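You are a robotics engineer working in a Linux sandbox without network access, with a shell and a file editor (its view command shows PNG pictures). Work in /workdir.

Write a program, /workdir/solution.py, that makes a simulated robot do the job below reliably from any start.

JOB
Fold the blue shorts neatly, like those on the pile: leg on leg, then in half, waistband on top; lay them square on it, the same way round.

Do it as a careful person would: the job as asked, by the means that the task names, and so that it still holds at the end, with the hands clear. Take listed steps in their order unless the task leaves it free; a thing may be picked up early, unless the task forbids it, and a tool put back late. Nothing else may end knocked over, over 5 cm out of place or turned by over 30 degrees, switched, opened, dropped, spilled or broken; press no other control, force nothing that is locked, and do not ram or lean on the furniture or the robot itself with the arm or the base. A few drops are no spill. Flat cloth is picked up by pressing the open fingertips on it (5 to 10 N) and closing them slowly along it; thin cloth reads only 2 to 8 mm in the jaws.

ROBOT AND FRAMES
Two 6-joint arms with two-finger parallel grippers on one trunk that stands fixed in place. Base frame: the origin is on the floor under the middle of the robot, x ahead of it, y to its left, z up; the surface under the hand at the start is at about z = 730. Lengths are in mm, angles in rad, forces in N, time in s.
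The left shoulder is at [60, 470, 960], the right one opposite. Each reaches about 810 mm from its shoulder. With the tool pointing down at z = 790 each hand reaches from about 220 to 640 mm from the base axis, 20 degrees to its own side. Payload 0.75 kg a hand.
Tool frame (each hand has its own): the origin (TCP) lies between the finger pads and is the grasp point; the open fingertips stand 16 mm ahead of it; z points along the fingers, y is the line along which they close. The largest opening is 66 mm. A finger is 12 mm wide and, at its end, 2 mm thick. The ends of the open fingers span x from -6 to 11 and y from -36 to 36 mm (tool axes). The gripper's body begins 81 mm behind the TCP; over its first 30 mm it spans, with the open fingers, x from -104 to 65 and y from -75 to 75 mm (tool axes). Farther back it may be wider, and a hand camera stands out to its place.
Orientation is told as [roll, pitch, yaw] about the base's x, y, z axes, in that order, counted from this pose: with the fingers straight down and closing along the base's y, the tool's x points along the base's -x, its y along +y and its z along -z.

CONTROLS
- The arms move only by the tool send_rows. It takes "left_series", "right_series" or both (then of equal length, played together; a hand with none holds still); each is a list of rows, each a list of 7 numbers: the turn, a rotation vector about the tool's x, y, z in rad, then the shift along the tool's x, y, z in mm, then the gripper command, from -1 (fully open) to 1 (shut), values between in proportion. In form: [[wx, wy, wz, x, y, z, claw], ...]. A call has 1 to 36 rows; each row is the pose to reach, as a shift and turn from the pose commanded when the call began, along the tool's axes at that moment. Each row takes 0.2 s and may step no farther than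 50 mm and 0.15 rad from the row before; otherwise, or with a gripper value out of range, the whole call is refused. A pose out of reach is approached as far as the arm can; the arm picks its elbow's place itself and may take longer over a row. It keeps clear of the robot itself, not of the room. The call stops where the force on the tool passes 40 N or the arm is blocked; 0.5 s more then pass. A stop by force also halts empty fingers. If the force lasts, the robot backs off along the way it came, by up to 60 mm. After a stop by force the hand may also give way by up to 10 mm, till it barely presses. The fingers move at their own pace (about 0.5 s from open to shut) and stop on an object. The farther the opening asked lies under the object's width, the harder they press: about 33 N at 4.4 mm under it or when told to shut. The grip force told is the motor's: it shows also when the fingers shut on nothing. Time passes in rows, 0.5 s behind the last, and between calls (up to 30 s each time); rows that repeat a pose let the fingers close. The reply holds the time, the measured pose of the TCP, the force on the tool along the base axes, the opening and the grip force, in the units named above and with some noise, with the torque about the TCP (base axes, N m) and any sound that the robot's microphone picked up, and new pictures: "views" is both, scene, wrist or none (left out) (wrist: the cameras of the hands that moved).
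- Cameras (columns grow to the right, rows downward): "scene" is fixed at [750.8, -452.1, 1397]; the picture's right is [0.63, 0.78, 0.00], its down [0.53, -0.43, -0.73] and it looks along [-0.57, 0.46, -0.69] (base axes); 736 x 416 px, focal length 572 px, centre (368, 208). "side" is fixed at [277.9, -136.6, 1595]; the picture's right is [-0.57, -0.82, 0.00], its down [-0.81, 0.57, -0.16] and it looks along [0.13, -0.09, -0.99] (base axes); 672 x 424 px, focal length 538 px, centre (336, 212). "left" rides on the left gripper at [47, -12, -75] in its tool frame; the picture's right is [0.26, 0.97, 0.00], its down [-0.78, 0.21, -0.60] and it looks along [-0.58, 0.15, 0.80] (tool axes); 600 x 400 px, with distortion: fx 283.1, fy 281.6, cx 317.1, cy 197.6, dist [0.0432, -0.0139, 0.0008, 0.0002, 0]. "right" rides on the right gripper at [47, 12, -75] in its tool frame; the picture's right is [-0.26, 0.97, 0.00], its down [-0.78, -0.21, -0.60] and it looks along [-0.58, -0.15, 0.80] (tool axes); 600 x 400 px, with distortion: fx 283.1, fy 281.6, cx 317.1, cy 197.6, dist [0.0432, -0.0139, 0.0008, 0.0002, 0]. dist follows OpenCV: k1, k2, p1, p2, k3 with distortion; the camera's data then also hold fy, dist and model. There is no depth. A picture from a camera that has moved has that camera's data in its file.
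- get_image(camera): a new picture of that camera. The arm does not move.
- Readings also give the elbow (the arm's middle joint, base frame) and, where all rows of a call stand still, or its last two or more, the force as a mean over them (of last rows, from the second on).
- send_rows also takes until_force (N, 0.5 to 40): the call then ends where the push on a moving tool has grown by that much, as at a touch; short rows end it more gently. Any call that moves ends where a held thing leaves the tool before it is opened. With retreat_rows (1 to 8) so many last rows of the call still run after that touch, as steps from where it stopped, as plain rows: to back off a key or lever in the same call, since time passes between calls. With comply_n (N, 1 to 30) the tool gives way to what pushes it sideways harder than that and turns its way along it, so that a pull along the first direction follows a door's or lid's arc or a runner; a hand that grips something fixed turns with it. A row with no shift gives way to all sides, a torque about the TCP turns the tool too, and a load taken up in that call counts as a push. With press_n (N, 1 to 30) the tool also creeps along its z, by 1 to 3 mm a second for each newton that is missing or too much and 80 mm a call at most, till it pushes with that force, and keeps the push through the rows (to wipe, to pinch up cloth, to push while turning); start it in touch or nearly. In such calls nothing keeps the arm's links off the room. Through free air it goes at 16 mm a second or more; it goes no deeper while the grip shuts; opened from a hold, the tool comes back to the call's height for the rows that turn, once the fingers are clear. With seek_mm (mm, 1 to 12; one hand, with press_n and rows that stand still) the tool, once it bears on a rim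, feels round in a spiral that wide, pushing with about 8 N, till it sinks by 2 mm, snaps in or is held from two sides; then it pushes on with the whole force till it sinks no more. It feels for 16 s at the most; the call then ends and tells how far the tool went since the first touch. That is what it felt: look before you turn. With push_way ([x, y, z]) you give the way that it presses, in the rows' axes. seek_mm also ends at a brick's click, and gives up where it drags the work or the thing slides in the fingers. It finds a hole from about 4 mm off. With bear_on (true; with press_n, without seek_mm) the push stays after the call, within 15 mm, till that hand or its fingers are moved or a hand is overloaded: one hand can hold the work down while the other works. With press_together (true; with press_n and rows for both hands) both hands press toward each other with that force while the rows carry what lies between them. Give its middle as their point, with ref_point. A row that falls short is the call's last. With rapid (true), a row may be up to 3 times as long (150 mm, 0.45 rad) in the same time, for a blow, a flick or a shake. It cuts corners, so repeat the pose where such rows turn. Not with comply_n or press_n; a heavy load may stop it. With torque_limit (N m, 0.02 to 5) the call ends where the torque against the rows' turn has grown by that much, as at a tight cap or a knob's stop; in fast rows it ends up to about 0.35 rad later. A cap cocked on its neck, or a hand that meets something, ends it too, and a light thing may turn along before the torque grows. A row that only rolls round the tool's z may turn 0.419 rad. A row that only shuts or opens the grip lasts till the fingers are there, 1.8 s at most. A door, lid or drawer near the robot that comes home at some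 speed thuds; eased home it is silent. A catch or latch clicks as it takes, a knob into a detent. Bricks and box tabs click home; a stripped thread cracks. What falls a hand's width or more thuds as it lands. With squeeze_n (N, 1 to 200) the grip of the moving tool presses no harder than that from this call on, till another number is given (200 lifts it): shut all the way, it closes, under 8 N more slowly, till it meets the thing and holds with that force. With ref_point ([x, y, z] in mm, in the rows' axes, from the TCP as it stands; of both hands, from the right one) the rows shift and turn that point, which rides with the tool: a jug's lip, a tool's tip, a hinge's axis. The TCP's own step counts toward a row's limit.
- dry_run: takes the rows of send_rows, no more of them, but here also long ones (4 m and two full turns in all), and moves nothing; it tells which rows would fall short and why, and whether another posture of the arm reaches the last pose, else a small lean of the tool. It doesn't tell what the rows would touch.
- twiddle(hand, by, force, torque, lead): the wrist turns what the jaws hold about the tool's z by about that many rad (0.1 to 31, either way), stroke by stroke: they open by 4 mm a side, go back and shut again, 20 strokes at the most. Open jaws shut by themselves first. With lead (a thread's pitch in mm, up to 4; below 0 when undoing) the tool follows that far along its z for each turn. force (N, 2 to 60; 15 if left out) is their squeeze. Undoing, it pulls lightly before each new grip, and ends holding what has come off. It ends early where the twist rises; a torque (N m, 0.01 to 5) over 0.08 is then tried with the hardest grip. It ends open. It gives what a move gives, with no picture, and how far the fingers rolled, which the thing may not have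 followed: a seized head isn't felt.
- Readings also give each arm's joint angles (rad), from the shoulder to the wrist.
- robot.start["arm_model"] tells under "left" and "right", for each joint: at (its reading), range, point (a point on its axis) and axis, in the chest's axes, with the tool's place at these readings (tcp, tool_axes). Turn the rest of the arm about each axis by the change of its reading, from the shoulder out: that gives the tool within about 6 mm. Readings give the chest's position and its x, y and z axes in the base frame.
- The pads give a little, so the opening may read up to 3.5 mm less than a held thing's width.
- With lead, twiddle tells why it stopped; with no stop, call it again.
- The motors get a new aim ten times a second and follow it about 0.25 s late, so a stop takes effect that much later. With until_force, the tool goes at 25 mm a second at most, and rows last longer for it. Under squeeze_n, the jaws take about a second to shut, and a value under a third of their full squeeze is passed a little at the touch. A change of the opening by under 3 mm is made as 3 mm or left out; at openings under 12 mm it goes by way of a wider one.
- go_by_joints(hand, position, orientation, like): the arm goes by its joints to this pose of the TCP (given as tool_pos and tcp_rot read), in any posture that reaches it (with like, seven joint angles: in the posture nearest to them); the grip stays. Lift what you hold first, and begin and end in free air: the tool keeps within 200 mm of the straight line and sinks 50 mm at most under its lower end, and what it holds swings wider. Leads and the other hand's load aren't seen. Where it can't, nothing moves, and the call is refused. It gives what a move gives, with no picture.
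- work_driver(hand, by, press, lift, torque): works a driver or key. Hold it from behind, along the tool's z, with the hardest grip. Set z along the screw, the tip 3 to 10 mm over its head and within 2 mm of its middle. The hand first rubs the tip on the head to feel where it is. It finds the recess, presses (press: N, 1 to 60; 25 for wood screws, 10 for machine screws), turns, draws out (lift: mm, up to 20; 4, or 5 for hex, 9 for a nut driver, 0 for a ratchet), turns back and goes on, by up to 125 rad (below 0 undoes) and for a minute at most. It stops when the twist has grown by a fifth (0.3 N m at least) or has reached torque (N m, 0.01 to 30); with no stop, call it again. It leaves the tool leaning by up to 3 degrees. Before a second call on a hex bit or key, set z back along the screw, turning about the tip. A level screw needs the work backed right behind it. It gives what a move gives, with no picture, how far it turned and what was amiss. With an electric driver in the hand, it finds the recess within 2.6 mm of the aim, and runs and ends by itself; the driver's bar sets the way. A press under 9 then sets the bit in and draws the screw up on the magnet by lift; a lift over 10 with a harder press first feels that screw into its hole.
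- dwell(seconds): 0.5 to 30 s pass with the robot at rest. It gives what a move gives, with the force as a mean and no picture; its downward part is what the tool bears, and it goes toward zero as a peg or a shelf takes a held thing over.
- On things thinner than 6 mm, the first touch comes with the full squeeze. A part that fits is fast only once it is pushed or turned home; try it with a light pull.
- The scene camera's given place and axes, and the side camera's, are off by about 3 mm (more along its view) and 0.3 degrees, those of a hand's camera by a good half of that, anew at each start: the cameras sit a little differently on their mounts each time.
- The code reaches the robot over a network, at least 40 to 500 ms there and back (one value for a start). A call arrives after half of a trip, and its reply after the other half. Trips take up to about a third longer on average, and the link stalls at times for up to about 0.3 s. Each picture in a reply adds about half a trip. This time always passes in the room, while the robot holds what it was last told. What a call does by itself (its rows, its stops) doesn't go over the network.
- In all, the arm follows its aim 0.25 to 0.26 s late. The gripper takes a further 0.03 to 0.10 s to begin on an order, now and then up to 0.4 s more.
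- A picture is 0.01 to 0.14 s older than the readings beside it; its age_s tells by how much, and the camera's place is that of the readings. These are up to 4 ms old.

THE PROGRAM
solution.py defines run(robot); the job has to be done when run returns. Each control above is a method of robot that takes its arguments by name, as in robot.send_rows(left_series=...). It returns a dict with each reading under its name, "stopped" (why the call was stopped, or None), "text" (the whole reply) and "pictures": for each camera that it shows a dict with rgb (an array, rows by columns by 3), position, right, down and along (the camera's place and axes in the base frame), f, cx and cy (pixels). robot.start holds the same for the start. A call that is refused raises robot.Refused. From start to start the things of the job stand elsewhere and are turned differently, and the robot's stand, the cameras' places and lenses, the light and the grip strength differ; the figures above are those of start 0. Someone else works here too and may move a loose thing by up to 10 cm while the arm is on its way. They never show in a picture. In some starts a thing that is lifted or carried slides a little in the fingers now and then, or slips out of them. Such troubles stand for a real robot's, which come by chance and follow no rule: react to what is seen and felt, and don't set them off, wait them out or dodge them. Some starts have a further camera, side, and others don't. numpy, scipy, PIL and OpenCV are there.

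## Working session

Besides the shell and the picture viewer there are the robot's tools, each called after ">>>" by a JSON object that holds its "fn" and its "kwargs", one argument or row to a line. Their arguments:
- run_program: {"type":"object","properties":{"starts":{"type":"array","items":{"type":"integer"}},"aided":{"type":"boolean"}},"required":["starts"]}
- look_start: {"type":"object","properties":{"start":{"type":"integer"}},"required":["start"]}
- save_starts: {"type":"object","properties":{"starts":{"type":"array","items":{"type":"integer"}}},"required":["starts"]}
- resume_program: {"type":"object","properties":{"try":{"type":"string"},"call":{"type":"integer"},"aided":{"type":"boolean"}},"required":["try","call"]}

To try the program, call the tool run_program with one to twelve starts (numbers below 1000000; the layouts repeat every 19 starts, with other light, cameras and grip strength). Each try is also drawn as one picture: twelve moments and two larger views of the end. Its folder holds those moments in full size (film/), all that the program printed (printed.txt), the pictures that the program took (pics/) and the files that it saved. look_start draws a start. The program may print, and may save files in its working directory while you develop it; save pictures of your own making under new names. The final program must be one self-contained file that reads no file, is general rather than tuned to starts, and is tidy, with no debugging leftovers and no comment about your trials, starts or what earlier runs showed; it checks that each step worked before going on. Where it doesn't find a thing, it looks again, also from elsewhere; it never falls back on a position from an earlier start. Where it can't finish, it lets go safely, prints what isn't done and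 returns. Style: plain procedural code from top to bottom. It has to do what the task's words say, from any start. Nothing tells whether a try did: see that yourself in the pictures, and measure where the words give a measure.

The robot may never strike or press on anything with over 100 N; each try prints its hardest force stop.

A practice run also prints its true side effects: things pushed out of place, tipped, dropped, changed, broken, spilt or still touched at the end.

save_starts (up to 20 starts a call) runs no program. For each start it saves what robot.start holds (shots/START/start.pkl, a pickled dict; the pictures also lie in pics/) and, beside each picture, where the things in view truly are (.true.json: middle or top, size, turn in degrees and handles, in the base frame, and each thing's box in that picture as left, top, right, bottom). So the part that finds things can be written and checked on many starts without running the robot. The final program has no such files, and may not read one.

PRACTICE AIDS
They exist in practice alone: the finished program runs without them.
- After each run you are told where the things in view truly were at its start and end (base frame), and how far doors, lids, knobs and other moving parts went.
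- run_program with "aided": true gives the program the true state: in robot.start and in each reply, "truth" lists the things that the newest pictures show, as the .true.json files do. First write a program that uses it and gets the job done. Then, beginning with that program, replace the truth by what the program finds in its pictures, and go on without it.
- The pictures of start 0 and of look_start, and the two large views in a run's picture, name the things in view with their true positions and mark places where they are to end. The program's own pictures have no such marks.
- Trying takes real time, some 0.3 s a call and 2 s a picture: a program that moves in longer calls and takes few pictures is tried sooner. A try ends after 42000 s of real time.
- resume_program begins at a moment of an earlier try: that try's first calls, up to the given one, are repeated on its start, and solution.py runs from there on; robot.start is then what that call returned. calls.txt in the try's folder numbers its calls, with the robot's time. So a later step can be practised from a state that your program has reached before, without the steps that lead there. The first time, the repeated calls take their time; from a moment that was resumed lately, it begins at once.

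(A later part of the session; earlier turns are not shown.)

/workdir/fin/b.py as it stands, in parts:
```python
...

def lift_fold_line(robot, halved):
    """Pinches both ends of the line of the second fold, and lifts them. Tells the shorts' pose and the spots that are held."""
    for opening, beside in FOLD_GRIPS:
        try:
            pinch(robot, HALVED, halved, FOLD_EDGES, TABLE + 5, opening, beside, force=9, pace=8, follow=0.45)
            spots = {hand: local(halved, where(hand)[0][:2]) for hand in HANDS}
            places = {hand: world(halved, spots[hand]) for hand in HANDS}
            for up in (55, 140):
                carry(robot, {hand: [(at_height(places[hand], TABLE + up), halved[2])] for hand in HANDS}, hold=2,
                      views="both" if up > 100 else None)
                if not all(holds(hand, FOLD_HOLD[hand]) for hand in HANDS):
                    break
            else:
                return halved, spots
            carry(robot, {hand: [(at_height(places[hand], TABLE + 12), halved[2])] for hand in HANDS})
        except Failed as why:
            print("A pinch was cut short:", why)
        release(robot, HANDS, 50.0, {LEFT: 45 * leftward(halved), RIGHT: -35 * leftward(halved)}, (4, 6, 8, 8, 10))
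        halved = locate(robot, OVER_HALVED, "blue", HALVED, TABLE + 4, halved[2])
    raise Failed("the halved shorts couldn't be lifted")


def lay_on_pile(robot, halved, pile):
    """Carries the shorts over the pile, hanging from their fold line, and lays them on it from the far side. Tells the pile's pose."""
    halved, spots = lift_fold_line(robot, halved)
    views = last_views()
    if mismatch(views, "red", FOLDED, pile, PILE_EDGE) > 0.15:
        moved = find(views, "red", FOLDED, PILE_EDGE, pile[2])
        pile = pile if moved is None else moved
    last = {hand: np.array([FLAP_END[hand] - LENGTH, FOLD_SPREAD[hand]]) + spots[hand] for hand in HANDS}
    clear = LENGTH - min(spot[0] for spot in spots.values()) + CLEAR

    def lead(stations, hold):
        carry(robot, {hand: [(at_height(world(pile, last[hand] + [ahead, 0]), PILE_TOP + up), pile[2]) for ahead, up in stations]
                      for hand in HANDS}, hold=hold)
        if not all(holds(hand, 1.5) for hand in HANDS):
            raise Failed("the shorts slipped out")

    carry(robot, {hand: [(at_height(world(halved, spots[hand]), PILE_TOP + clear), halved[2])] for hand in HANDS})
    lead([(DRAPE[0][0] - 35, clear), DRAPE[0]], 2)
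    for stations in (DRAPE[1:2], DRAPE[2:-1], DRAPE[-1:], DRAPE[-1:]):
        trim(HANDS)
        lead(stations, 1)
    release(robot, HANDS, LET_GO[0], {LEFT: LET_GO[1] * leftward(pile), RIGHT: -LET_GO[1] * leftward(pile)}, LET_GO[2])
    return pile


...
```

View /workdir/pics/t.png

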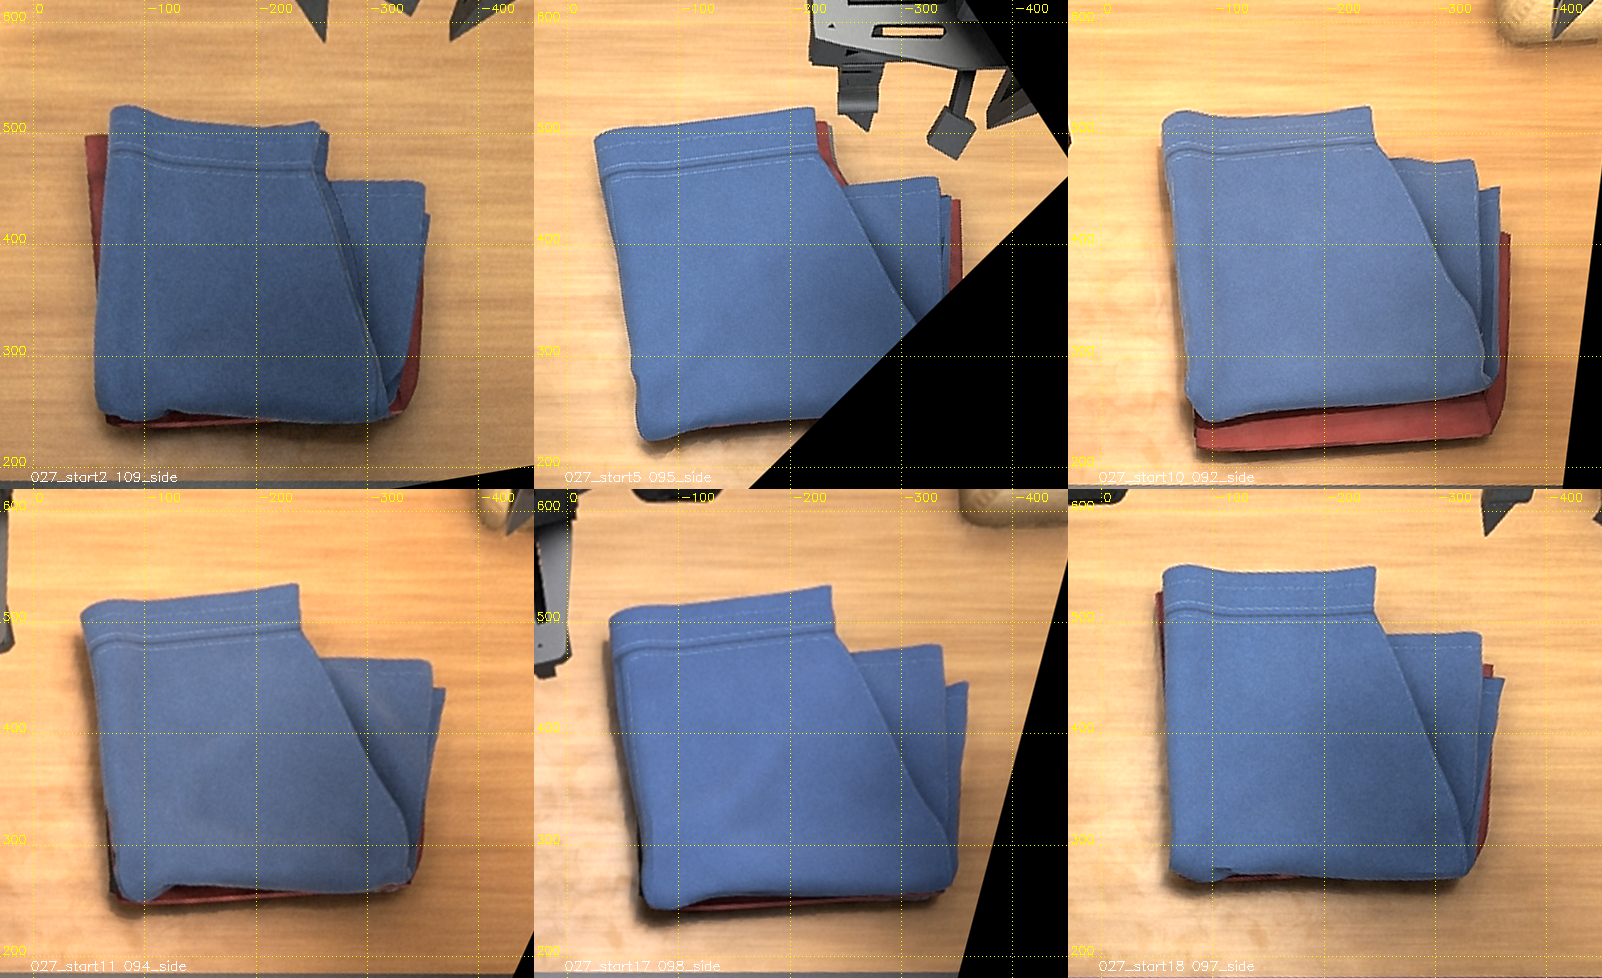

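```bash
cd /workdir && for k in 10 2; do echo == $k; awk '/KEEP fetched/,0' runs/027_start$k/log.txt | grep -v -E "KEEP|mismatch|settle" | sed 's/lift_fold_line//; s/lay_on_pile//; s/real=[0-9]*//; s/T blue shorts//' | cut -c1-230; done; for k in 5 11 17 18; do echo == $k; awk '/KEEP held/,/KEEP measured/' runs/027_start$k/log.txt | grep -v -E "KEEP|mismatch|settle" | sed 's/lift_fold_line//; s/lay_on_pile//; s/real=[0-9]*//; s/T blue shorts//' | cut -c1-230; done
```

```text
== 10
[60] hover<pinch<<lay t=128.8  | l [454 265 758] d=[-6  0  0] tilt=5 roll=-4.8 Fz=2.3 w=47.7/0 | r [470  -2 748] d=[ -1 -13 -10] tilt=30 roll=3.2 Fz=5.0 w=45.4/0
offset left [-12.4  -8. ]
offset right [-6.7 15.7]
[63] touch<pinch<<lay t=134.8  | l [461 257 732] d=[ 0  0 -7] tilt=5 roll=-5.0 Fz=13.7 w=46.1/4 | r [475  31 735] d=[4 4 6] tilt=35 roll=5.6 Fz=7.1 w=45.4/0
       [[239, -35, 742], [246, -33, 732], [709, 98, 733], [718, 100, 749]] neck [702 289 741] top 756.0
[64] shut<pinch<<lay_ t=136.4  | l [465 237 733] d=[ 4  1 -6] tilt=6 roll=-5.5 Fz=12.3 w=8.6/25 | r [482  51 735] d=[12  3  7] tilt=35 roll=6.1 Fz=11.2 w=7.7/17
       [[258, -38, 741], [259, -35, 732], [706, 96, 734], [715, 97, 749]] neck [706 287 740] top 759.0
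[65] < t=138.0  | l [457 241 767] d=[ -8   4 -18] tilt=2 roll=1.3 Fz=-4.8 w=7.7/23 | r [479  51 761] d=[ -3   0 -24] tilt=21 roll=16.4 Fz=-3.3 w=6.7/14
       [[262, -40, 741], [261, -36, 732], [705, 101, 734], [713, 103, 749]] neck [698 293 742] top 795.0
[66] < t=139.6  | l [459 240 849] d=[ -6   3 -21] tilt=3 roll=1.6 Fz=-5.2 w=7.7/23 | r [480  54 842] d=[ -2   4 -28] tilt=23 roll=17.5 Fz=-4.5 w=6.7/14
       [[313, -30, 739], [309, -27, 732], [667, 104, 734], [676, 107, 747]] neck [658 296 738] top 877.0
TIPS {'left': array([227.7, -41.3]), 'right': array([ 242.1, -228.4])} [7.7, 6.7]
[67]  t=141.5  | l [ 464  236 1024] d=[ -1  -1 -18] tilt=2 roll=1.5 Fz=-5.9 w=7.7/23 | r [ 485   63 1013] d=[  2  13 -30] tilt=37 roll=27.1 Fz=-3.1 w=6.7/14
       [[420, 7, 820], [484, 25, 800], [505, 103, 792], [561, 102, 804]] neck [526 283 823] top 1051.0
[68] lead< t=144.9  | l [ 523  -99 1004] d=[ -7  -6 -10] tilt=53 roll=-35.9 Fz=-4.8 w=6.7/21 | r [ 544 -275 1026] d=[-4 14 12] tilt=3 roll=2.5 Fz=-7.7 w=6.7/14
       [[503, -368, 852], [540, -363, 835], [543, -251, 797], [593, -242, 802]] neck [545 -64 801] top 1052.0
[69] lead< t=146.3  | l [515 -96 942] d=[ 0 -2  5] tilt=46 roll=-33.8 Fz=0.9 w=6.7/20 | r [ 534 -288  923] d=[ -1   2 -14] tilt=2 roll=-0.5 Fz=0.3 w=6.7/14
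       [[492, -354, 744], [530, -328, 731], [547, -217, 731], [586, -209, 735]] neck [533 -35 744] top 964.0
[70] lead< t=148.9  | l [ 330 -103  795] d=[ 7  4 -2] tilt=14 roll=-13.2 Fz=0.2 w=6.7/19 | r [ 345 -305  804] d=[ 2 -2  7] tilt=2 roll=-1.3 Fz=-4.1 w=6.1/12
       [[490, -356, 753], [511, -339, 747], [544, -235, 738], [570, -235, 743]] neck [543 -47 748] top 828.0
[71] lead< t=150.2  | l [ 284 -108  780] d=[6 3 2] tilt=10 roll=-9.3 Fz=2.1 w=6.7/19 | r [ 300 -307  783] d=[ 3 -1  5] tilt=1 roll=-0.3 Fz=-1.5 w=6.1/12
       [[459, -359, 756], [483, -341, 767], [519, -241, 745], [537, -245, 759]] neck [517 -54 765] top 807.0
      T folded red  [363.0, -231.0, 754.0] 4.0
      T folded grey [362.0, -238.0, 738.0] 3.0
[72] lead< t=151.2  | l [ 282 -109  778] d=[4 1 0] tilt=9 roll=-8.6 Fz=1.4 w=6.7/20 | r [ 299 -304  783] d=[2 1 5] tilt=1 roll=0.3 Fz=0.6 w=6.1/12
       [[459, -359, 757], [482, -341, 768], [519, -241, 746], [537, -245, 760]] neck [516 -54 767] top 807.0
[73] release< t=153.4  | l [267 -57 836] d=[ -8   3 -27] tilt=6 roll=-6.0 Fz=-3.5 w=56.0/0 | r [ 293 -353  860] d=[-7  3 -3] tilt=1 roll=0.6 Fz=-4.8 w=56.3/0
       [[459, -359, 757], [483, -339, 765], [518, -242, 747], [534, -245, 763]] neck [517 -54 763] top 795.0
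[74] shoot<look<check_square t=156.6  | l [ 382   47 1026] d=[ -6  -4 -19] tilt=9 roll=4.6 Fz=-4.4 w=65.0/0 | r [ 277 -272 1085] d=[-8  4  5] tilt=13 roll=-8.0 Fz=-5.7 w=65.3/0
[75] shoot<look<check_square t=158.3  | r [ 391 -273 1086] d=[-7  4  6] tilt=2 roll=1.5 Fz=-4.6 w=65.3/0
OVER [('near', -2), ('near', -8), ('far', -2), ('far', -4), ('left', 6), ('left', 12), ('right', -19), ('right', -16)]
SEEN PACKET [238.9 -77.5   3.8] corners [[201.0, -295.0], [226.0, -277.0], [268.0, -183.0], [283.0, -187.0]]
NECK [[279.   5.]]
[78] return_pile t=160.8  | l [ 336  327 1038] d=[-4 -3 -2] tilt=3 roll=0.2 Fz=2.4 w=65.0/0
[79] shoot<look<locate<locate_top<r t=162.4  | r [ 286 -260 1079] d=[-4  6 -1] tilt=1 roll=0.3 Fz=2.9 w=65.3/0
PILE blue [ 392.1 -210.4] 5.4
STEER from [ 388.1 -226.4] 3.8 home [ 386.2 -483. ] 8.0 plan [ 384.3 -380.2] 0.3 [ 387.  -482.7] 7.3
[82] push_along<push_pile<return_pi t=167.1  | r [375 -38 745] d=[ 1 -4  2] tilt=15 roll=0.5 Fz=3.2 w=65.3/0
[84] push_along<push_pile<return_pi t=172.3  | r [ 372 -217  735] d=[-9  5 -6] tilt=28 roll=-0.1 Fz=-0.1 w=65.3/0
       [[425, -519, 757], [452, -502, 765], [499, -410, 748], [514, -415, 763]] neck [ 520 -224  764] top 795.0
      T folded red  [346.0, -381.0, 754.0] -3.0
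      T folded grey [342.0, -390.0, 738.0] -3.0
[85] push_along<push_pile<return_pi t=173.9  | r [ 374 -177  882] d=[ -8   0 -19] tilt=29 roll=1.2 Fz=-2.4 w=65.3/0
       [[425, -520, 757], [452, -502, 765], [499, -410, 747], [514, -415, 763]] neck [ 520 -224  763] top 795.0
STROKE side 1 from [ 388.1 -226.4] 3.8 to [ 384.3 -380.2] 0.3
[86] shoot<look<locate<locate_top<p t=177.3  | r [ 285 -408 1081] d=[-5 12  1] tilt=2 roll=1.8 Fz=2.1 w=65.3/0
PILE blue [ 377.5 -369.7] -1.5
STEER from [ 371.6 -385.2] -3.1 home [ 386.2 -483. ] 8.0 plan [ 370.2 -442.8] 4.4 [ 372.8 -481.1] 8.1
[89] push_along<push_pile<return_pi t=181.9  | r [ 376 -189  748] d=[-4  3  5] tilt=27 roll=-0.5 Fz=2.8 w=65.3/0
[91] push_along<push_pile<return_pi t=186.7  | r [ 342 -325  732] d=[-6  0 -9] tilt=29 roll=0.2 Fz=-4.7 w=65.3/0
       [[445, -618, 757], [468, -597, 765], [502, -499, 747], [518, -502, 763]] neck [ 497 -312  764] top 795.0
      T folded red  [347.0, -492.0, 754.0] 5.0
      T folded grey [346.0, -497.0, 738.0] 5.0
[92] push_along<push_pile<return_pi t=188.2  | r [ 337 -285  885] d=[ -6  -5 -16] tilt=29 roll=1.5 Fz=-4.4 w=65.3/0
STROKE side 1 from [ 371.6 -385.2] -3.1 to [ 372.8 -481.1] 8.1
[93] shoot<look<locate<locate_top<p t=191.9  | r [ 289 -511 1073] d=[-1 10 -7] tilt=2 roll=2.4 Fz=-3.2 w=65.3/0
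PILE blue [ 374.  -475.6] 6.5
PUSHED from [238.9 -77.5   3.8] goal [ 226.6 -345.3    8. ] got [ 218.4 -345.6    4.9]
== 2
[62] hover<pinch<<lay t=128.7  | l [456 279 760] d=[-2  2  2] tilt=5 roll=-4.8 Fz=2.7 w=44.9/0 | r [471  11 748] d=[  6 -13 -10] tilt=30 roll=4.6 Fz=2.4 w=47.7/0
offset left [ -0.6 -17.9]
offset right [-5.4 -0.2]
       [[231, -16, 747], [237, -29, 732], [700, 99, 733], [711, 102, 748]] neck [700 289 739] top 760.0
[65] touch<pinch<<lay t=134.1  | l [461 259 733] d=[ 2 -1 -6] tilt=5 roll=-5.1 Fz=16.3 w=45.2/1 | r [468  28 736] d=[2 5 7] tilt=33 roll=9.2 Fz=5.6 w=44.9/0
       [[231, -16, 747], [237, -29, 732], [700, 99, 733], [711, 101, 748]] neck [700 289 739] top 756.0
[66] shut<pinch<<lay_ t=135.7  | l [466 239 736] d=[ 7  1 -3] tilt=6 roll=-5.8 Fz=11.9 w=8.3/13 | r [476  46 736] d=[10  2  7] tilt=34 roll=9.6 Fz=10.7 w=3.1/33
       [[245, -14, 746], [250, -26, 733], [699, 98, 734], [709, 101, 749]] neck [702 289 738] top 762.0
[67] < t=137.3  | l [458 242 765] d=[ -8   3 -20] tilt=2 roll=0.7 Fz=-4.8 w=3.6/34 | r [470  45 766] d=[ -5  -1 -19] tilt=20 roll=15.3 Fz=-2.4 w=2.9/33
       [[246, -16, 745], [248, -27, 733], [695, 97, 734], [703, 100, 751]] neck [697 290 739] top 792.0
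[68] < t=138.3  | l [466 237 743] d=[ 0 -2  1] tilt=0 roll=-0.3 Fz=5.0 w=3.6/33 | r [476  51 751] d=[0 5 9] tilt=24 roll=18.2 Fz=2.5 w=2.9/33
       [[251, -17, 745], [253, -26, 733], [695, 97, 734], [704, 101, 749]] neck [698 290 737] top 776.0
[69] release<<lay_on_ t=140.6  | l [461 285 809] d=[ -5   0 -18] tilt=2 roll=0.6 Fz=-3.2 w=50.3/0 | r [470  11 803] d=[ -6   0 -24] tilt=22 roll=16.7 Fz=-4.2 w=49.6/0
       [[249, -7, 751], [249, -26, 732], [695, 97, 735], [702, 105, 753]] neck [705 288 735] top 761.0
[70] shoot<look<locate<lift_fold_li t=143.0  | l [ 382  369 1010] d=[  2  -1 -10] tilt=5 roll=1.8 Fz=-1.9 w=65.9/0 | r [ 381  -72 1008] d=[  1   8 -12] tilt=11 roll=0.7 Fz=1.6 w=65.9/0
SEEN locate blue [238.3 291.4   1.9] corners [[1.0, -299.0], [0.0, -318.0], [450.0, -209.0], [457.0, -201.0]]
[73] hover<pinch<<lay t=146.8  | l [463 282 757] d=[ 0  0 -1] tilt=4 roll=-4.2 Fz=1.9 w=54.0/0 | r [479  33 763] d=[ 2 -1  5] tilt=45 roll=8.4 Fz=3.4 w=52.9/0
offset left [ -0.5 -16.3]
offset right [-1.3  8.1]
[75] touch<pinch<<lay t=150.9  | l [465 266 734] d=[ 2  0 -6] tilt=5 roll=-4.5 Fz=14.5 w=54.3/1 | r [481  48 739] d=[ 4  6 13] tilt=46 roll=9.8 Fz=4.3 w=54.0/0
[76] touch<pinch<<lay t=152.1  | r [481  49 739] d=[ 5  7 13] tilt=46 roll=9.9 Fz=12.3 w=55.2/1
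[77] shut<pinch<<lay_ t=154.1  | l [471 242 735] d=[ 7  2 -4] tilt=5 roll=-5.3 Fz=13.0 w=7.1/20 | r [485  67 737] d=[10  0 11] tilt=45 roll=10.0 Fz=10.0 w=6.7/22
       [[253, 2, 751], [254, -17, 734], [694, 97, 735], [702, 105, 752]] neck [706 289 736] top 768.0
[78] < t=155.9  | l [465 245 764] d=[ -6   3 -21] tilt=2 roll=0.6 Fz=-5.3 w=6.9/19 | r [479  64 765] d=[ -6  -2 -20] tilt=26 roll=20.2 Fz=-4.0 w=6.6/21
       [[256, -3, 747], [256, -17, 733], [692, 97, 735], [698, 105, 754]] neck [700 291 737] top 802.0
[79] < t=157.5  | l [468 244 848] d=[ -3   2 -22] tilt=2 roll=0.7 Fz=-5.1 w=6.9/18 | r [480  68 844] d=[ -5   2 -26] tilt=28 roll=21.0 Fz=-4.7 w=6.4/22
       [[315, -8, 746], [313, -23, 733], [658, 98, 735], [663, 106, 750]] neck [661 292 736] top 879.0
TIPS {'left': array([230.9, -56.4]), 'right': array([ 239.6, -232.6])} [6.9, 6.4]
[80]  t=159.3  | l [ 472  241 1016] d=[  1  -2 -23] tilt=2 roll=0.9 Fz=-4.4 w=6.9/18 | r [ 486   74 1012] d=[  0   8 -28] tilt=41 roll=29.0 Fz=-5.6 w=6.4/21
       [[423, 10, 824], [466, 20, 801], [567, 102, 816], [597, 111, 828]] neck [559 281 826] top 1046.0
[81] lead< t=162.8  | l [ 514  -97 1008] d=[-10  -7  -6] tilt=52 roll=-36.1 Fz=1.0 w=6.7/18 | r [ 528 -265 1029] d=[-9 10 15] tilt=4 roll=3.8 Fz=-6.6 w=6.3/20
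       [[458, -339, 869], [514, -367, 851], [582, -246, 815], [608, -222, 820]] neck [526 -69 802] top 1065.0
[82] lead< t=164.3  | l [511 -90 936] d=[ 1  1 -1] tilt=43 roll=-31.9 Fz=-2.8 w=6.7/18 | r [ 524 -277  925] d=[  1  -1 -12] tilt=2 roll=-0.7 Fz=-0.3 w=6.3/20
       [[467, -345, 761], [533, -332, 734], [572, -235, 732], [598, -208, 736]] neck [522 -51 733] top 964.0
[83] lead< t=166.7  | l [ 325 -100  799] d=[8 4 2] tilt=13 roll=-12.7 Fz=1.1 w=6.9/19 | r [ 331 -288  806] d=[1 0 9] tilt=1 roll=-0.6 Fz=-3.0 w=6.3/20
       [[462, -345, 750], [486, -351, 739], [537, -263, 734], [551, -252, 765]] neck [546 -69 744] top 841.0
[84] lead< t=167.9  | l [ 279 -105  780] d=[6 2 2] tilt=8 roll=-8.0 Fz=3.1 w=7.1/19 | r [ 288 -291  782] d=[2 0 4] tilt=1 roll=-0.0 Fz=-1.6 w=6.3/21
       [[440, -350, 763], [463, -357, 759], [510, -269, 764], [510, -258, 785]] neck [518 -73 773] top 817.0
[85] lead< t=169.1  | l [ 275 -106  779] d=[2 0 1] tilt=8 roll=-7.8 Fz=3.9 w=7.1/20 | r [ 285 -291  780] d=[-1  0  2] tilt=0 roll=0.2 Fz=-1.0 w=6.3/21
       [[438, -350, 763], [461, -357, 760], [507, -268, 764], [507, -257, 785]] neck [514 -72 773] top 815.0
[86] release< t=171.3  | l [259 -55 833] d=[-11   2 -30] tilt=5 roll=-4.9 Fz=-4.2 w=55.9/0 | r [ 281 -341  859] d=[-7  0 -4] tilt=1 roll=0.3 Fz=-4.4 w=56.0/0
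       [[432, -349, 763], [456, -356, 763], [503, -268, 765], [500, -251, 790]] neck [515 -71 769] top 799.0
[87] shoot<look<check_square t=174.5  | l [ 371   66 1023] d=[ -8  -4 -22] tilt=9 roll=5.1 Fz=-4.0 w=64.8/0 | r [ 279 -258 1085] d=[-6  0  5] tilt=14 roll=-8.8 Fz=-5.6 w=65.9/0
[88] shoot<look<check_square t=176.2  | r [ 380 -257 1082] d=[-8  1  2] tilt=0 roll=0.2 Fz=-3.7 w=65.9/0
OVER [('near', -8), ('near', 8), ('far', -7), ('far', -13), ('left', 4), ('left', -17), ('right', -8), ('right', -2)]
SEEN PACKET [229.5 -58.9   3.8] corners [[183.0, -303.0], [206.0, -311.0], [259.0, -227.0], [257.0, -209.0]]
NECK [[284. -31.]]
[91] return_pile t=178.7  | l [ 338  327 1034] d=[-2 -3 -6] tilt=2 roll=1.0 Fz=1.7 w=64.8/0
[92] shoot<look<locate<locate_top<r t=180.3  | r [ 289 -242 1079] d=[-1  6 -1] tilt=0 roll=-0.2 Fz=3.9 w=65.9/0
PILE blue [ 384.5 -203.3] 2.9
STEER from [ 378.6 -207.9] 3.8 home [ 381.1 -641.1] -0.2 plan [ 385.1 -467.7] 3.2 [ 384.2 -640.9] 0.8
[95] push_along<push_pile<return_pi t=185.0  | r [368 -24 746] d=[ 4 -8  3] tilt=12 roll=0.3 Fz=1.3 w=65.9/0
[98] push_along<push_pile<return_pi t=191.8  | r [ 364 -307  735] d=[-9  2 -6] tilt=28 roll=1.3 Fz=-2.3 w=65.9/0
       [[423, -610, 763], [447, -619, 763], [498, -533, 765], [496, -516, 789]] neck [ 518 -337  770] top 799.0
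      T folded red  [378.0, -469.0, 754.0] 1.0
      T folded grey [370.0, -478.0, 738.0] -1.0
[99] push_along<push_pile<return_pi t=193.4  | r [ 364 -267  888] d=[ -8  -3 -13] tilt=29 roll=2.2 Fz=-3.1 w=65.9/0
      T folded red  [378.0, -470.0, 754.0] 1.0
      T folded grey [369.0, -478.0, 738.0] -1.0
STROKE side 1 from [ 378.6 -207.9] 3.8 to [ 385.1 -467.7] 3.2
[100] shoot<look<locate<locate_top<p t=196.8  | r [ 281 -499 1075] d=[-9  8 -5] tilt=2 roll=2.1 Fz=-4.8 w=65.9/0
PILE blue [ 364.2 -471.7] -6.9
STEER from [ 357.5 -475.3] -6.0 home [ 381.1 -641.1] -0.2 plan [ 354.2 -571.4] 4.1 [ 354.2 -635.7] 0.5
[103] push_along<push_pile<return_pi t=201.3  | r [ 372 -283  748] d=[-4  0  5] tilt=27 roll=0.7 Fz=2.3 w=65.9/0
[105] push_along<push_pile<return_pi t=206.1  | r [ 346 -472  734] d=[-4  5 -7] tilt=28 roll=0.7 Fz=-2.5 w=65.9/0
       [[421, -777, 763], [445, -786, 763], [496, -701, 765], [495, -684, 789]] neck [ 519 -505  770] top 799.0
      T folded red  [378.0, -636.0, 754.0] 1.0
      T folded grey [369.0, -645.0, 738.0] -1.0
[106] push_along<push_pile<return_pi t=207.7  | r [ 340 -432  889] d=[-11   0 -12] tilt=28 roll=1.9 Fz=-2.8 w=65.9/0
STROKE side 1 from [ 357.5 -475.3] -6.0 to [ 354.2 -635.7] 0.5
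[107] shoot<look<locate<locate_top<p t=211.1  | r [ 280 -666 1074] d=[-10  10  -6] tilt=3 roll=2.2 Fz=-3.9 w=65.9/0
PILE blue [ 363.6 -639.8] -8.5
PUSHED from [229.5 -58.9   3.8] goal [ 242.7 -482.1   -0.2] got [ 240.3 -467.5   -7.7]
== 5
[67]  t=163.8  | l [ 457  236 1014] d=[ -3  -4 -26] tilt=3 roll=0.3 Fz=-5.2 w=8.0/32 | r [ 474   58 1010] d=[ -1   3 -30] tilt=37 roll=26.6 Fz=-3.8 w=7.8/19
       [[428, 9, 811], [472, 14, 802], [489, 120, 772], [535, 112, 790]] neck [504 294 814] top 1040.0
[68] lead< t=167.5  | l [ 519  -81 1009] d=[-5 -1 -5] tilt=48 roll=-34.9 Fz=0.1 w=7.8/30 | r [ 538 -268 1020] d=[-6  5  6] tilt=2 roll=1.6 Fz=-5.9 w=7.5/19
       [[493, -348, 845], [527, -344, 832], [542, -203, 778], [579, -201, 791]] neck [534 -25 807] top 1043.0
[69] lead< t=169.2  | l [511 -82 937] d=[1 0 0] tilt=41 roll=-31.7 Fz=-1.7 w=7.8/31 | r [ 532 -275  923] d=[  2   0 -14] tilt=2 roll=-0.5 Fz=0.7 w=7.2/18
       [[518, -333, 742], [549, -316, 732], [540, -182, 731], [588, -179, 733]] neck [537  -1 742] top 960.0
[70] lead< t=171.9  | l [ 322 -100  792] d=[ 4  1 -5] tilt=11 roll=-11.1 Fz=0.6 w=7.5/30 | r [ 343 -295  802] d=[ 5 -2  5] tilt=1 roll=-0.3 Fz=-2.7 w=7.2/18
       [[491, -339, 754], [506, -332, 755], [543, -196, 735], [560, -207, 741]] neck [527 -16 751] top 826.0
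[71] lead< t=173.5  | l [ 275 -106  777] d=[ 2  0 -1] tilt=8 roll=-7.4 Fz=2.4 w=7.5/30 | r [ 297 -298  781] d=[3 0 3] tilt=1 roll=-0.1 Fz=-1.4 w=7.5/19
       [[452, -345, 764], [467, -339, 767], [521, -209, 763], [528, -223, 774]] neck [499 -28 776] top 805.0
[72] lead< t=174.9  | l [ 274 -105  778] d=[1 0 0] tilt=7 roll=-6.9 Fz=0.6 w=7.5/30 | r [ 295 -296  780] d=[1 2 2] tilt=1 roll=0.4 Fz=0.1 w=7.5/19
       [[450, -346, 764], [464, -339, 767], [519, -210, 763], [526, -223, 775]] neck [497 -29 775] top 804.0
[73] release< t=177.4  | l [260 -51 836] d=[ -8   5 -27] tilt=5 roll=-4.5 Fz=-4.2 w=56.2/0 | r [ 289 -346  860] d=[-10   1  -3] tilt=1 roll=0.4 Fz=-3.8 w=56.5/0
       [[449, -346, 764], [464, -338, 767], [517, -210, 764], [523, -223, 777]] neck [499 -28 771] top 791.0
[74] shoot<look<check_square t=180.8  | l [ 375   59 1027] d=[ -9  -6 -18] tilt=11 roll=5.4 Fz=-2.8 w=65.2/0 | r [ 275 -262 1082] d=[-10   0   2] tilt=14 roll=-8.8 Fz=-3.6 w=65.5/0
[75] shoot<look<check_square t=183.1  | r [ 381 -260 1083] d=[-13   3   3] tilt=1 roll=0.5 Fz=-4.0 w=65.5/0
OVER [('near', 0), ('near', 1), ('far', -2), ('far', -1), ('left', 7), ('left', 18), ('right', -17), ('right', -14)]
SEEN PACKET [230.1 -68.5   5.7] corners [[190.0, -298.0], [206.0, -291.0], [271.0, -169.0], [276.0, -183.0]]
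NECK [[272.  14.]]
== 11
[67]  t=144.6  | l [ 459  238 1021] d=[ -1  -4 -22] tilt=3 roll=1.6 Fz=-5.0 w=4.0/31 | r [ 485   56 1013] d=[ 10   4 -31] tilt=36 roll=26.2 Fz=-4.2 w=7.4/26
       [[428, -7, 823], [464, 1, 810], [504, 116, 782], [521, 103, 791]] neck [507 288 816] top 1043.0
[68] lead< t=148.1  | l [ 522  -91 1007] d=[-11  -8  -7] tilt=52 roll=-37.1 Fz=-0.8 w=3.8/31 | r [ 559 -281 1018] d=[3 1 4] tilt=2 roll=0.8 Fz=-1.5 w=7.2/26
       [[521, -369, 851], [564, -359, 835], [566, -220, 783], [597, -225, 791]] neck [559 -45 804] top 1047.0
[69] lead< t=149.5  | l [518 -86 934] d=[-1 -2 -3] tilt=44 roll=-32.3 Fz=-1.2 w=3.8/31 | r [ 547 -285  920] d=[  5  -2 -17] tilt=2 roll=-0.6 Fz=0.4 w=7.2/26
       [[512, -353, 748], [534, -345, 732], [582, -188, 731], [602, -195, 738]] neck [537 -24 740] top 957.0
[70] lead< t=152.0  | l [337 -97 797] d=[10  4  0] tilt=13 roll=-11.5 Fz=0.6 w=3.8/31 | r [ 350 -297  802] d=[-1  2  5] tilt=1 roll=0.6 Fz=-4.0 w=7.2/26
       [[480, -366, 753], [498, -357, 745], [554, -212, 736], [568, -222, 745]] neck [534 -32 755] top 831.0
[71] lead< t=153.3  | l [ 290 -103  781] d=[8 1 3] tilt=8 roll=-7.7 Fz=2.4 w=3.8/31 | r [ 308 -300  783] d=[3 2 5] tilt=0 roll=0.2 Fz=-2.1 w=7.2/26
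       [[446, -372, 763], [468, -366, 763], [532, -228, 763], [538, -237, 775]] neck [511 -44 774] top 812.0
[72] lead< t=154.3  | l [ 283 -104  776] d=[ 1  0 -2] tilt=8 roll=-7.7 Fz=3.3 w=3.8/31 | r [ 307 -301  782] d=[1 1 4] tilt=1 roll=0.3 Fz=-0.5 w=7.2/26
       [[445, -372, 763], [467, -366, 764], [530, -228, 764], [536, -237, 776]] neck [509 -44 774] top 811.0
[73] release< t=156.6  | l [266 -49 836] d=[-12   5 -27] tilt=6 roll=-5.4 Fz=-3.2 w=56.5/0 | r [ 306 -354  863] d=[-4 -2  0] tilt=1 roll=-0.4 Fz=-4.5 w=55.6/0
       [[445, -372, 763], [467, -366, 764], [529, -228, 764], [532, -236, 781]] neck [509 -43 772] top 795.0
[74] shoot<look<check_square t=159.9  | l [ 388   55 1027] d=[ -8  -4 -18] tilt=10 roll=4.5 Fz=-4.3 w=65.5/0 | r [ 282 -270 1086] d=[-3 -1  6] tilt=13 roll=-9.4 Fz=-3.7 w=65.5/0
[75] shoot<look<check_square t=161.7  | r [ 398 -272 1086] d=[-7 -3  6] tilt=1 roll=-0.4 Fz=-3.4 w=65.5/0
OVER [('near', -10), ('near', 2), ('far', -2), ('far', 1), ('left', 4), ('left', 11), ('right', -5), ('right', 3)]
SEEN PACKET [244.1 -71.7   4.6] corners [[176.0, -316.0], [198.0, -311.0], [271.0, -179.0], [274.0, -187.0]]
NECK [[266.   7.]]
== 17
[68]  t=171.2  | l [ 462  240 1015] d=[ -3  -4 -24] tilt=2 roll=0.2 Fz=-5.7 w=4.6/8 | r [ 477   58 1012] d=[  2   8 -27] tilt=35 roll=25.8 Fz=-2.2 w=8.7/27
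       [[461, 0, 828], [487, 22, 796], [494, 102, 777], [523, 87, 782]] neck [516 276 800] top 1036.0
[69] lead< t=174.9  | l [ 527  -81 1009] d=[-4  3 -5] tilt=51 roll=-37.3 Fz=-2.9 w=4.6/8 | r [ 539 -279 1023] d=[-7  8  9] tilt=1 roll=1.0 Fz=-0.7 w=8.7/28
       [[547, -354, 864], [559, -348, 824], [532, -240, 784], [579, -241, 791]] neck [547 -56 791] top 1053.0
[70] lead< t=176.7  | l [520 -85 938] d=[3 1 1] tilt=43 roll=-32.2 Fz=-1.7 w=4.2/7 | r [ 532 -289  924] d=[  0   0 -13] tilt=2 roll=-0.9 Fz=-0.1 w=8.7/27
       [[517, -342, 758], [551, -320, 731], [554, -214, 731], [593, -214, 738]] neck [543 -31 732] top 955.0
[71] lead< t=179.4  | l [ 326 -100  793] d=[ 1 -1 -4] tilt=11 roll=-9.5 Fz=0.4 w=4.6/8 | r [ 340 -303  805] d=[ 0 -1  8] tilt=1 roll=-0.2 Fz=-1.7 w=8.4/28
       [[483, -357, 747], [512, -334, 737], [542, -225, 734], [569, -234, 739]] neck [546 -41 752] top 834.0
[72] lead< t=181.0  | l [ 281 -104  778] d=[ 2 -2  0] tilt=8 roll=-7.3 Fz=2.3 w=4.6/8 | r [ 297 -305  783] d=[2 0 5] tilt=0 roll=-0.1 Fz=-3.0 w=8.4/26
       [[451, -363, 764], [485, -341, 763], [521, -224, 763], [537, -235, 774]] neck [506 -41 776] top 812.0
[73] lead< t=182.3  | l [ 280 -103  777] d=[ 1 -1 -1] tilt=7 roll=-7.0 Fz=0.6 w=4.6/8 | r [ 295 -305  781] d=[1 0 3] tilt=1 roll=0.1 Fz=-1.6 w=8.4/27
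       [[449, -363, 764], [484, -341, 764], [520, -225, 763], [536, -235, 774]] neck [505 -41 775] top 811.0
[74] release< t=184.8  | l [267 -48 839] d=[ -9   4 -24] tilt=5 roll=-4.5 Fz=-2.6 w=56.2/0 | r [ 293 -354  863] d=[-5  1  0] tilt=0 roll=0.2 Fz=-4.5 w=56.2/0
       [[446, -363, 766], [481, -340, 766], [517, -225, 764], [530, -234, 778]] neck [507 -39 771] top 792.0
      T folded red  [386.0, -220.0, 754.0] 4.0
[75] shoot<look<check_square t=188.3  | l [ 379   53 1024] d=[ -8  -6 -21] tilt=11 roll=5.3 Fz=-4.4 w=65.4/0 | r [ 281 -269 1084] d=[-4  1  4] tilt=13 roll=-8.8 Fz=-4.6 w=65.4/0
[76] shoot<look<check_square t=190.7  | r [ 392 -270 1086] d=[-5 -1  6] tilt=0 roll=0.1 Fz=-3.8 w=65.4/0
OVER [('near', -7), ('near', -1), ('far', -1), ('far', 4), ('left', 9), ('left', 21), ('right', -10), ('right', -4)]
SEEN PACKET [237.3 -70.9   4. ] corners [[188.0, -306.0], [224.0, -286.0], [268.0, -173.0], [280.0, -183.0]]
NECK [[271.  13.]]
== 18
[67]  t=178.3  | l [ 464  234 1021] d=[  0  -2 -21] tilt=2 roll=1.1 Fz=-4.3 w=5.9/3 | r [ 484   59 1014] d=[  3   9 -28] tilt=38 roll=26.7 Fz=-5.6 w=6.6/19
       [[420, -19, 843], [459, 6, 804], [545, 108, 790], [570, 99, 802]] neck [537 281 812] top 1048.0
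[68] lead< t=182.3  | l [ 541  -99 1004] d=[-11  -7 -10] tilt=57 roll=-37.7 Fz=-1.8 w=6.3/4 | r [ 563 -279 1025] d=[-6  8 11] tilt=6 roll=4.2 Fz=-5.9 w=6.6/19
       [[516, -370, 872], [533, -344, 827], [608, -239, 792], [645, -232, 803]] neck [584 -62 790] top 1058.0
[69] lead< t=184.2  | l [538 -93 937] d=[0 0 0] tilt=50 roll=-35.3 Fz=-2.2 w=6.3/4 | r [ 559 -288  941] d=[3 0 4] tilt=1 roll=0.5 Fz=2.0 w=6.6/19
       [[531, -363, 783], [565, -344, 743], [602, -232, 733], [628, -222, 734]] neck [566 -47 732] top 975.0
[70] lead< t=187.0  | l [355 -99 798] d=[10  6  1] tilt=17 roll=-15.1 Fz=1.4 w=5.9/2 | r [ 363 -302  792] d=[-1 -1 -5] tilt=1 roll=-1.0 Fz=-3.6 w=6.6/19
       [[498, -365, 754], [529, -347, 732], [576, -250, 734], [596, -246, 744]] neck [581 -57 743] top 826.0
[71] lead< t=188.8  | l [ 303 -107  777] d=[ 3  2 -1] tilt=11 roll=-10.5 Fz=2.4 w=5.9/3 | r [ 321 -304  778] d=[3 0 0] tilt=1 roll=-0.5 Fz=-2.4 w=6.6/19
       [[467, -368, 763], [506, -353, 760], [553, -250, 764], [560, -247, 781]] neck [545 -56 775] top 812.0
[72] lead< t=190.3  | l [ 300 -109  777] d=[ 0  0 -1] tilt=11 roll=-10.5 Fz=1.9 w=5.9/3 | r [ 318 -303  778] d=[0 1 0] tilt=1 roll=0.4 Fz=-2.2 w=6.6/19
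       [[464, -368, 763], [503, -353, 762], [551, -250, 764], [558, -247, 781]] neck [542 -56 775] top 812.0
[73] release< t=193.0  | l [288 -57 837] d=[ -9   2 -26] tilt=8 roll=-7.9 Fz=-3.6 w=55.8/0 | r [ 314 -353  859] d=[-7  1 -4] tilt=1 roll=0.5 Fz=-5.1 w=56.1/0
       [[454, -366, 764], [492, -348, 763], [540, -249, 765], [547, -245, 782]] neck [544 -56 774] top 795.0
[74] shoot<look<check_square t=196.7  | l [ 406   58 1026] d=[ -4  -8 -19] tilt=10 roll=5.1 Fz=-3.5 w=65.7/0 | r [ 295 -259 1083] d=[-4  3  3] tilt=13 roll=-7.8 Fz=-4.5 w=65.3/0
[75] shoot<look<check_square t=199.2  | r [ 414 -260 1085] d=[-5  3  5] tilt=1 roll=0.8 Fz=-4.2 w=65.3/0
OVER [('near', -3), ('near', 10), ('far', 8), ('far', -3), ('left', 7), ('left', 0), ('right', -6), ('right', -1)]
SEEN PACKET [260.4 -63.4   3.8] corners [[173.0, -315.0], [212.0, -299.0], [267.0, -204.0], [274.0, -200.0]]
NECK [[283. -11.]]
```

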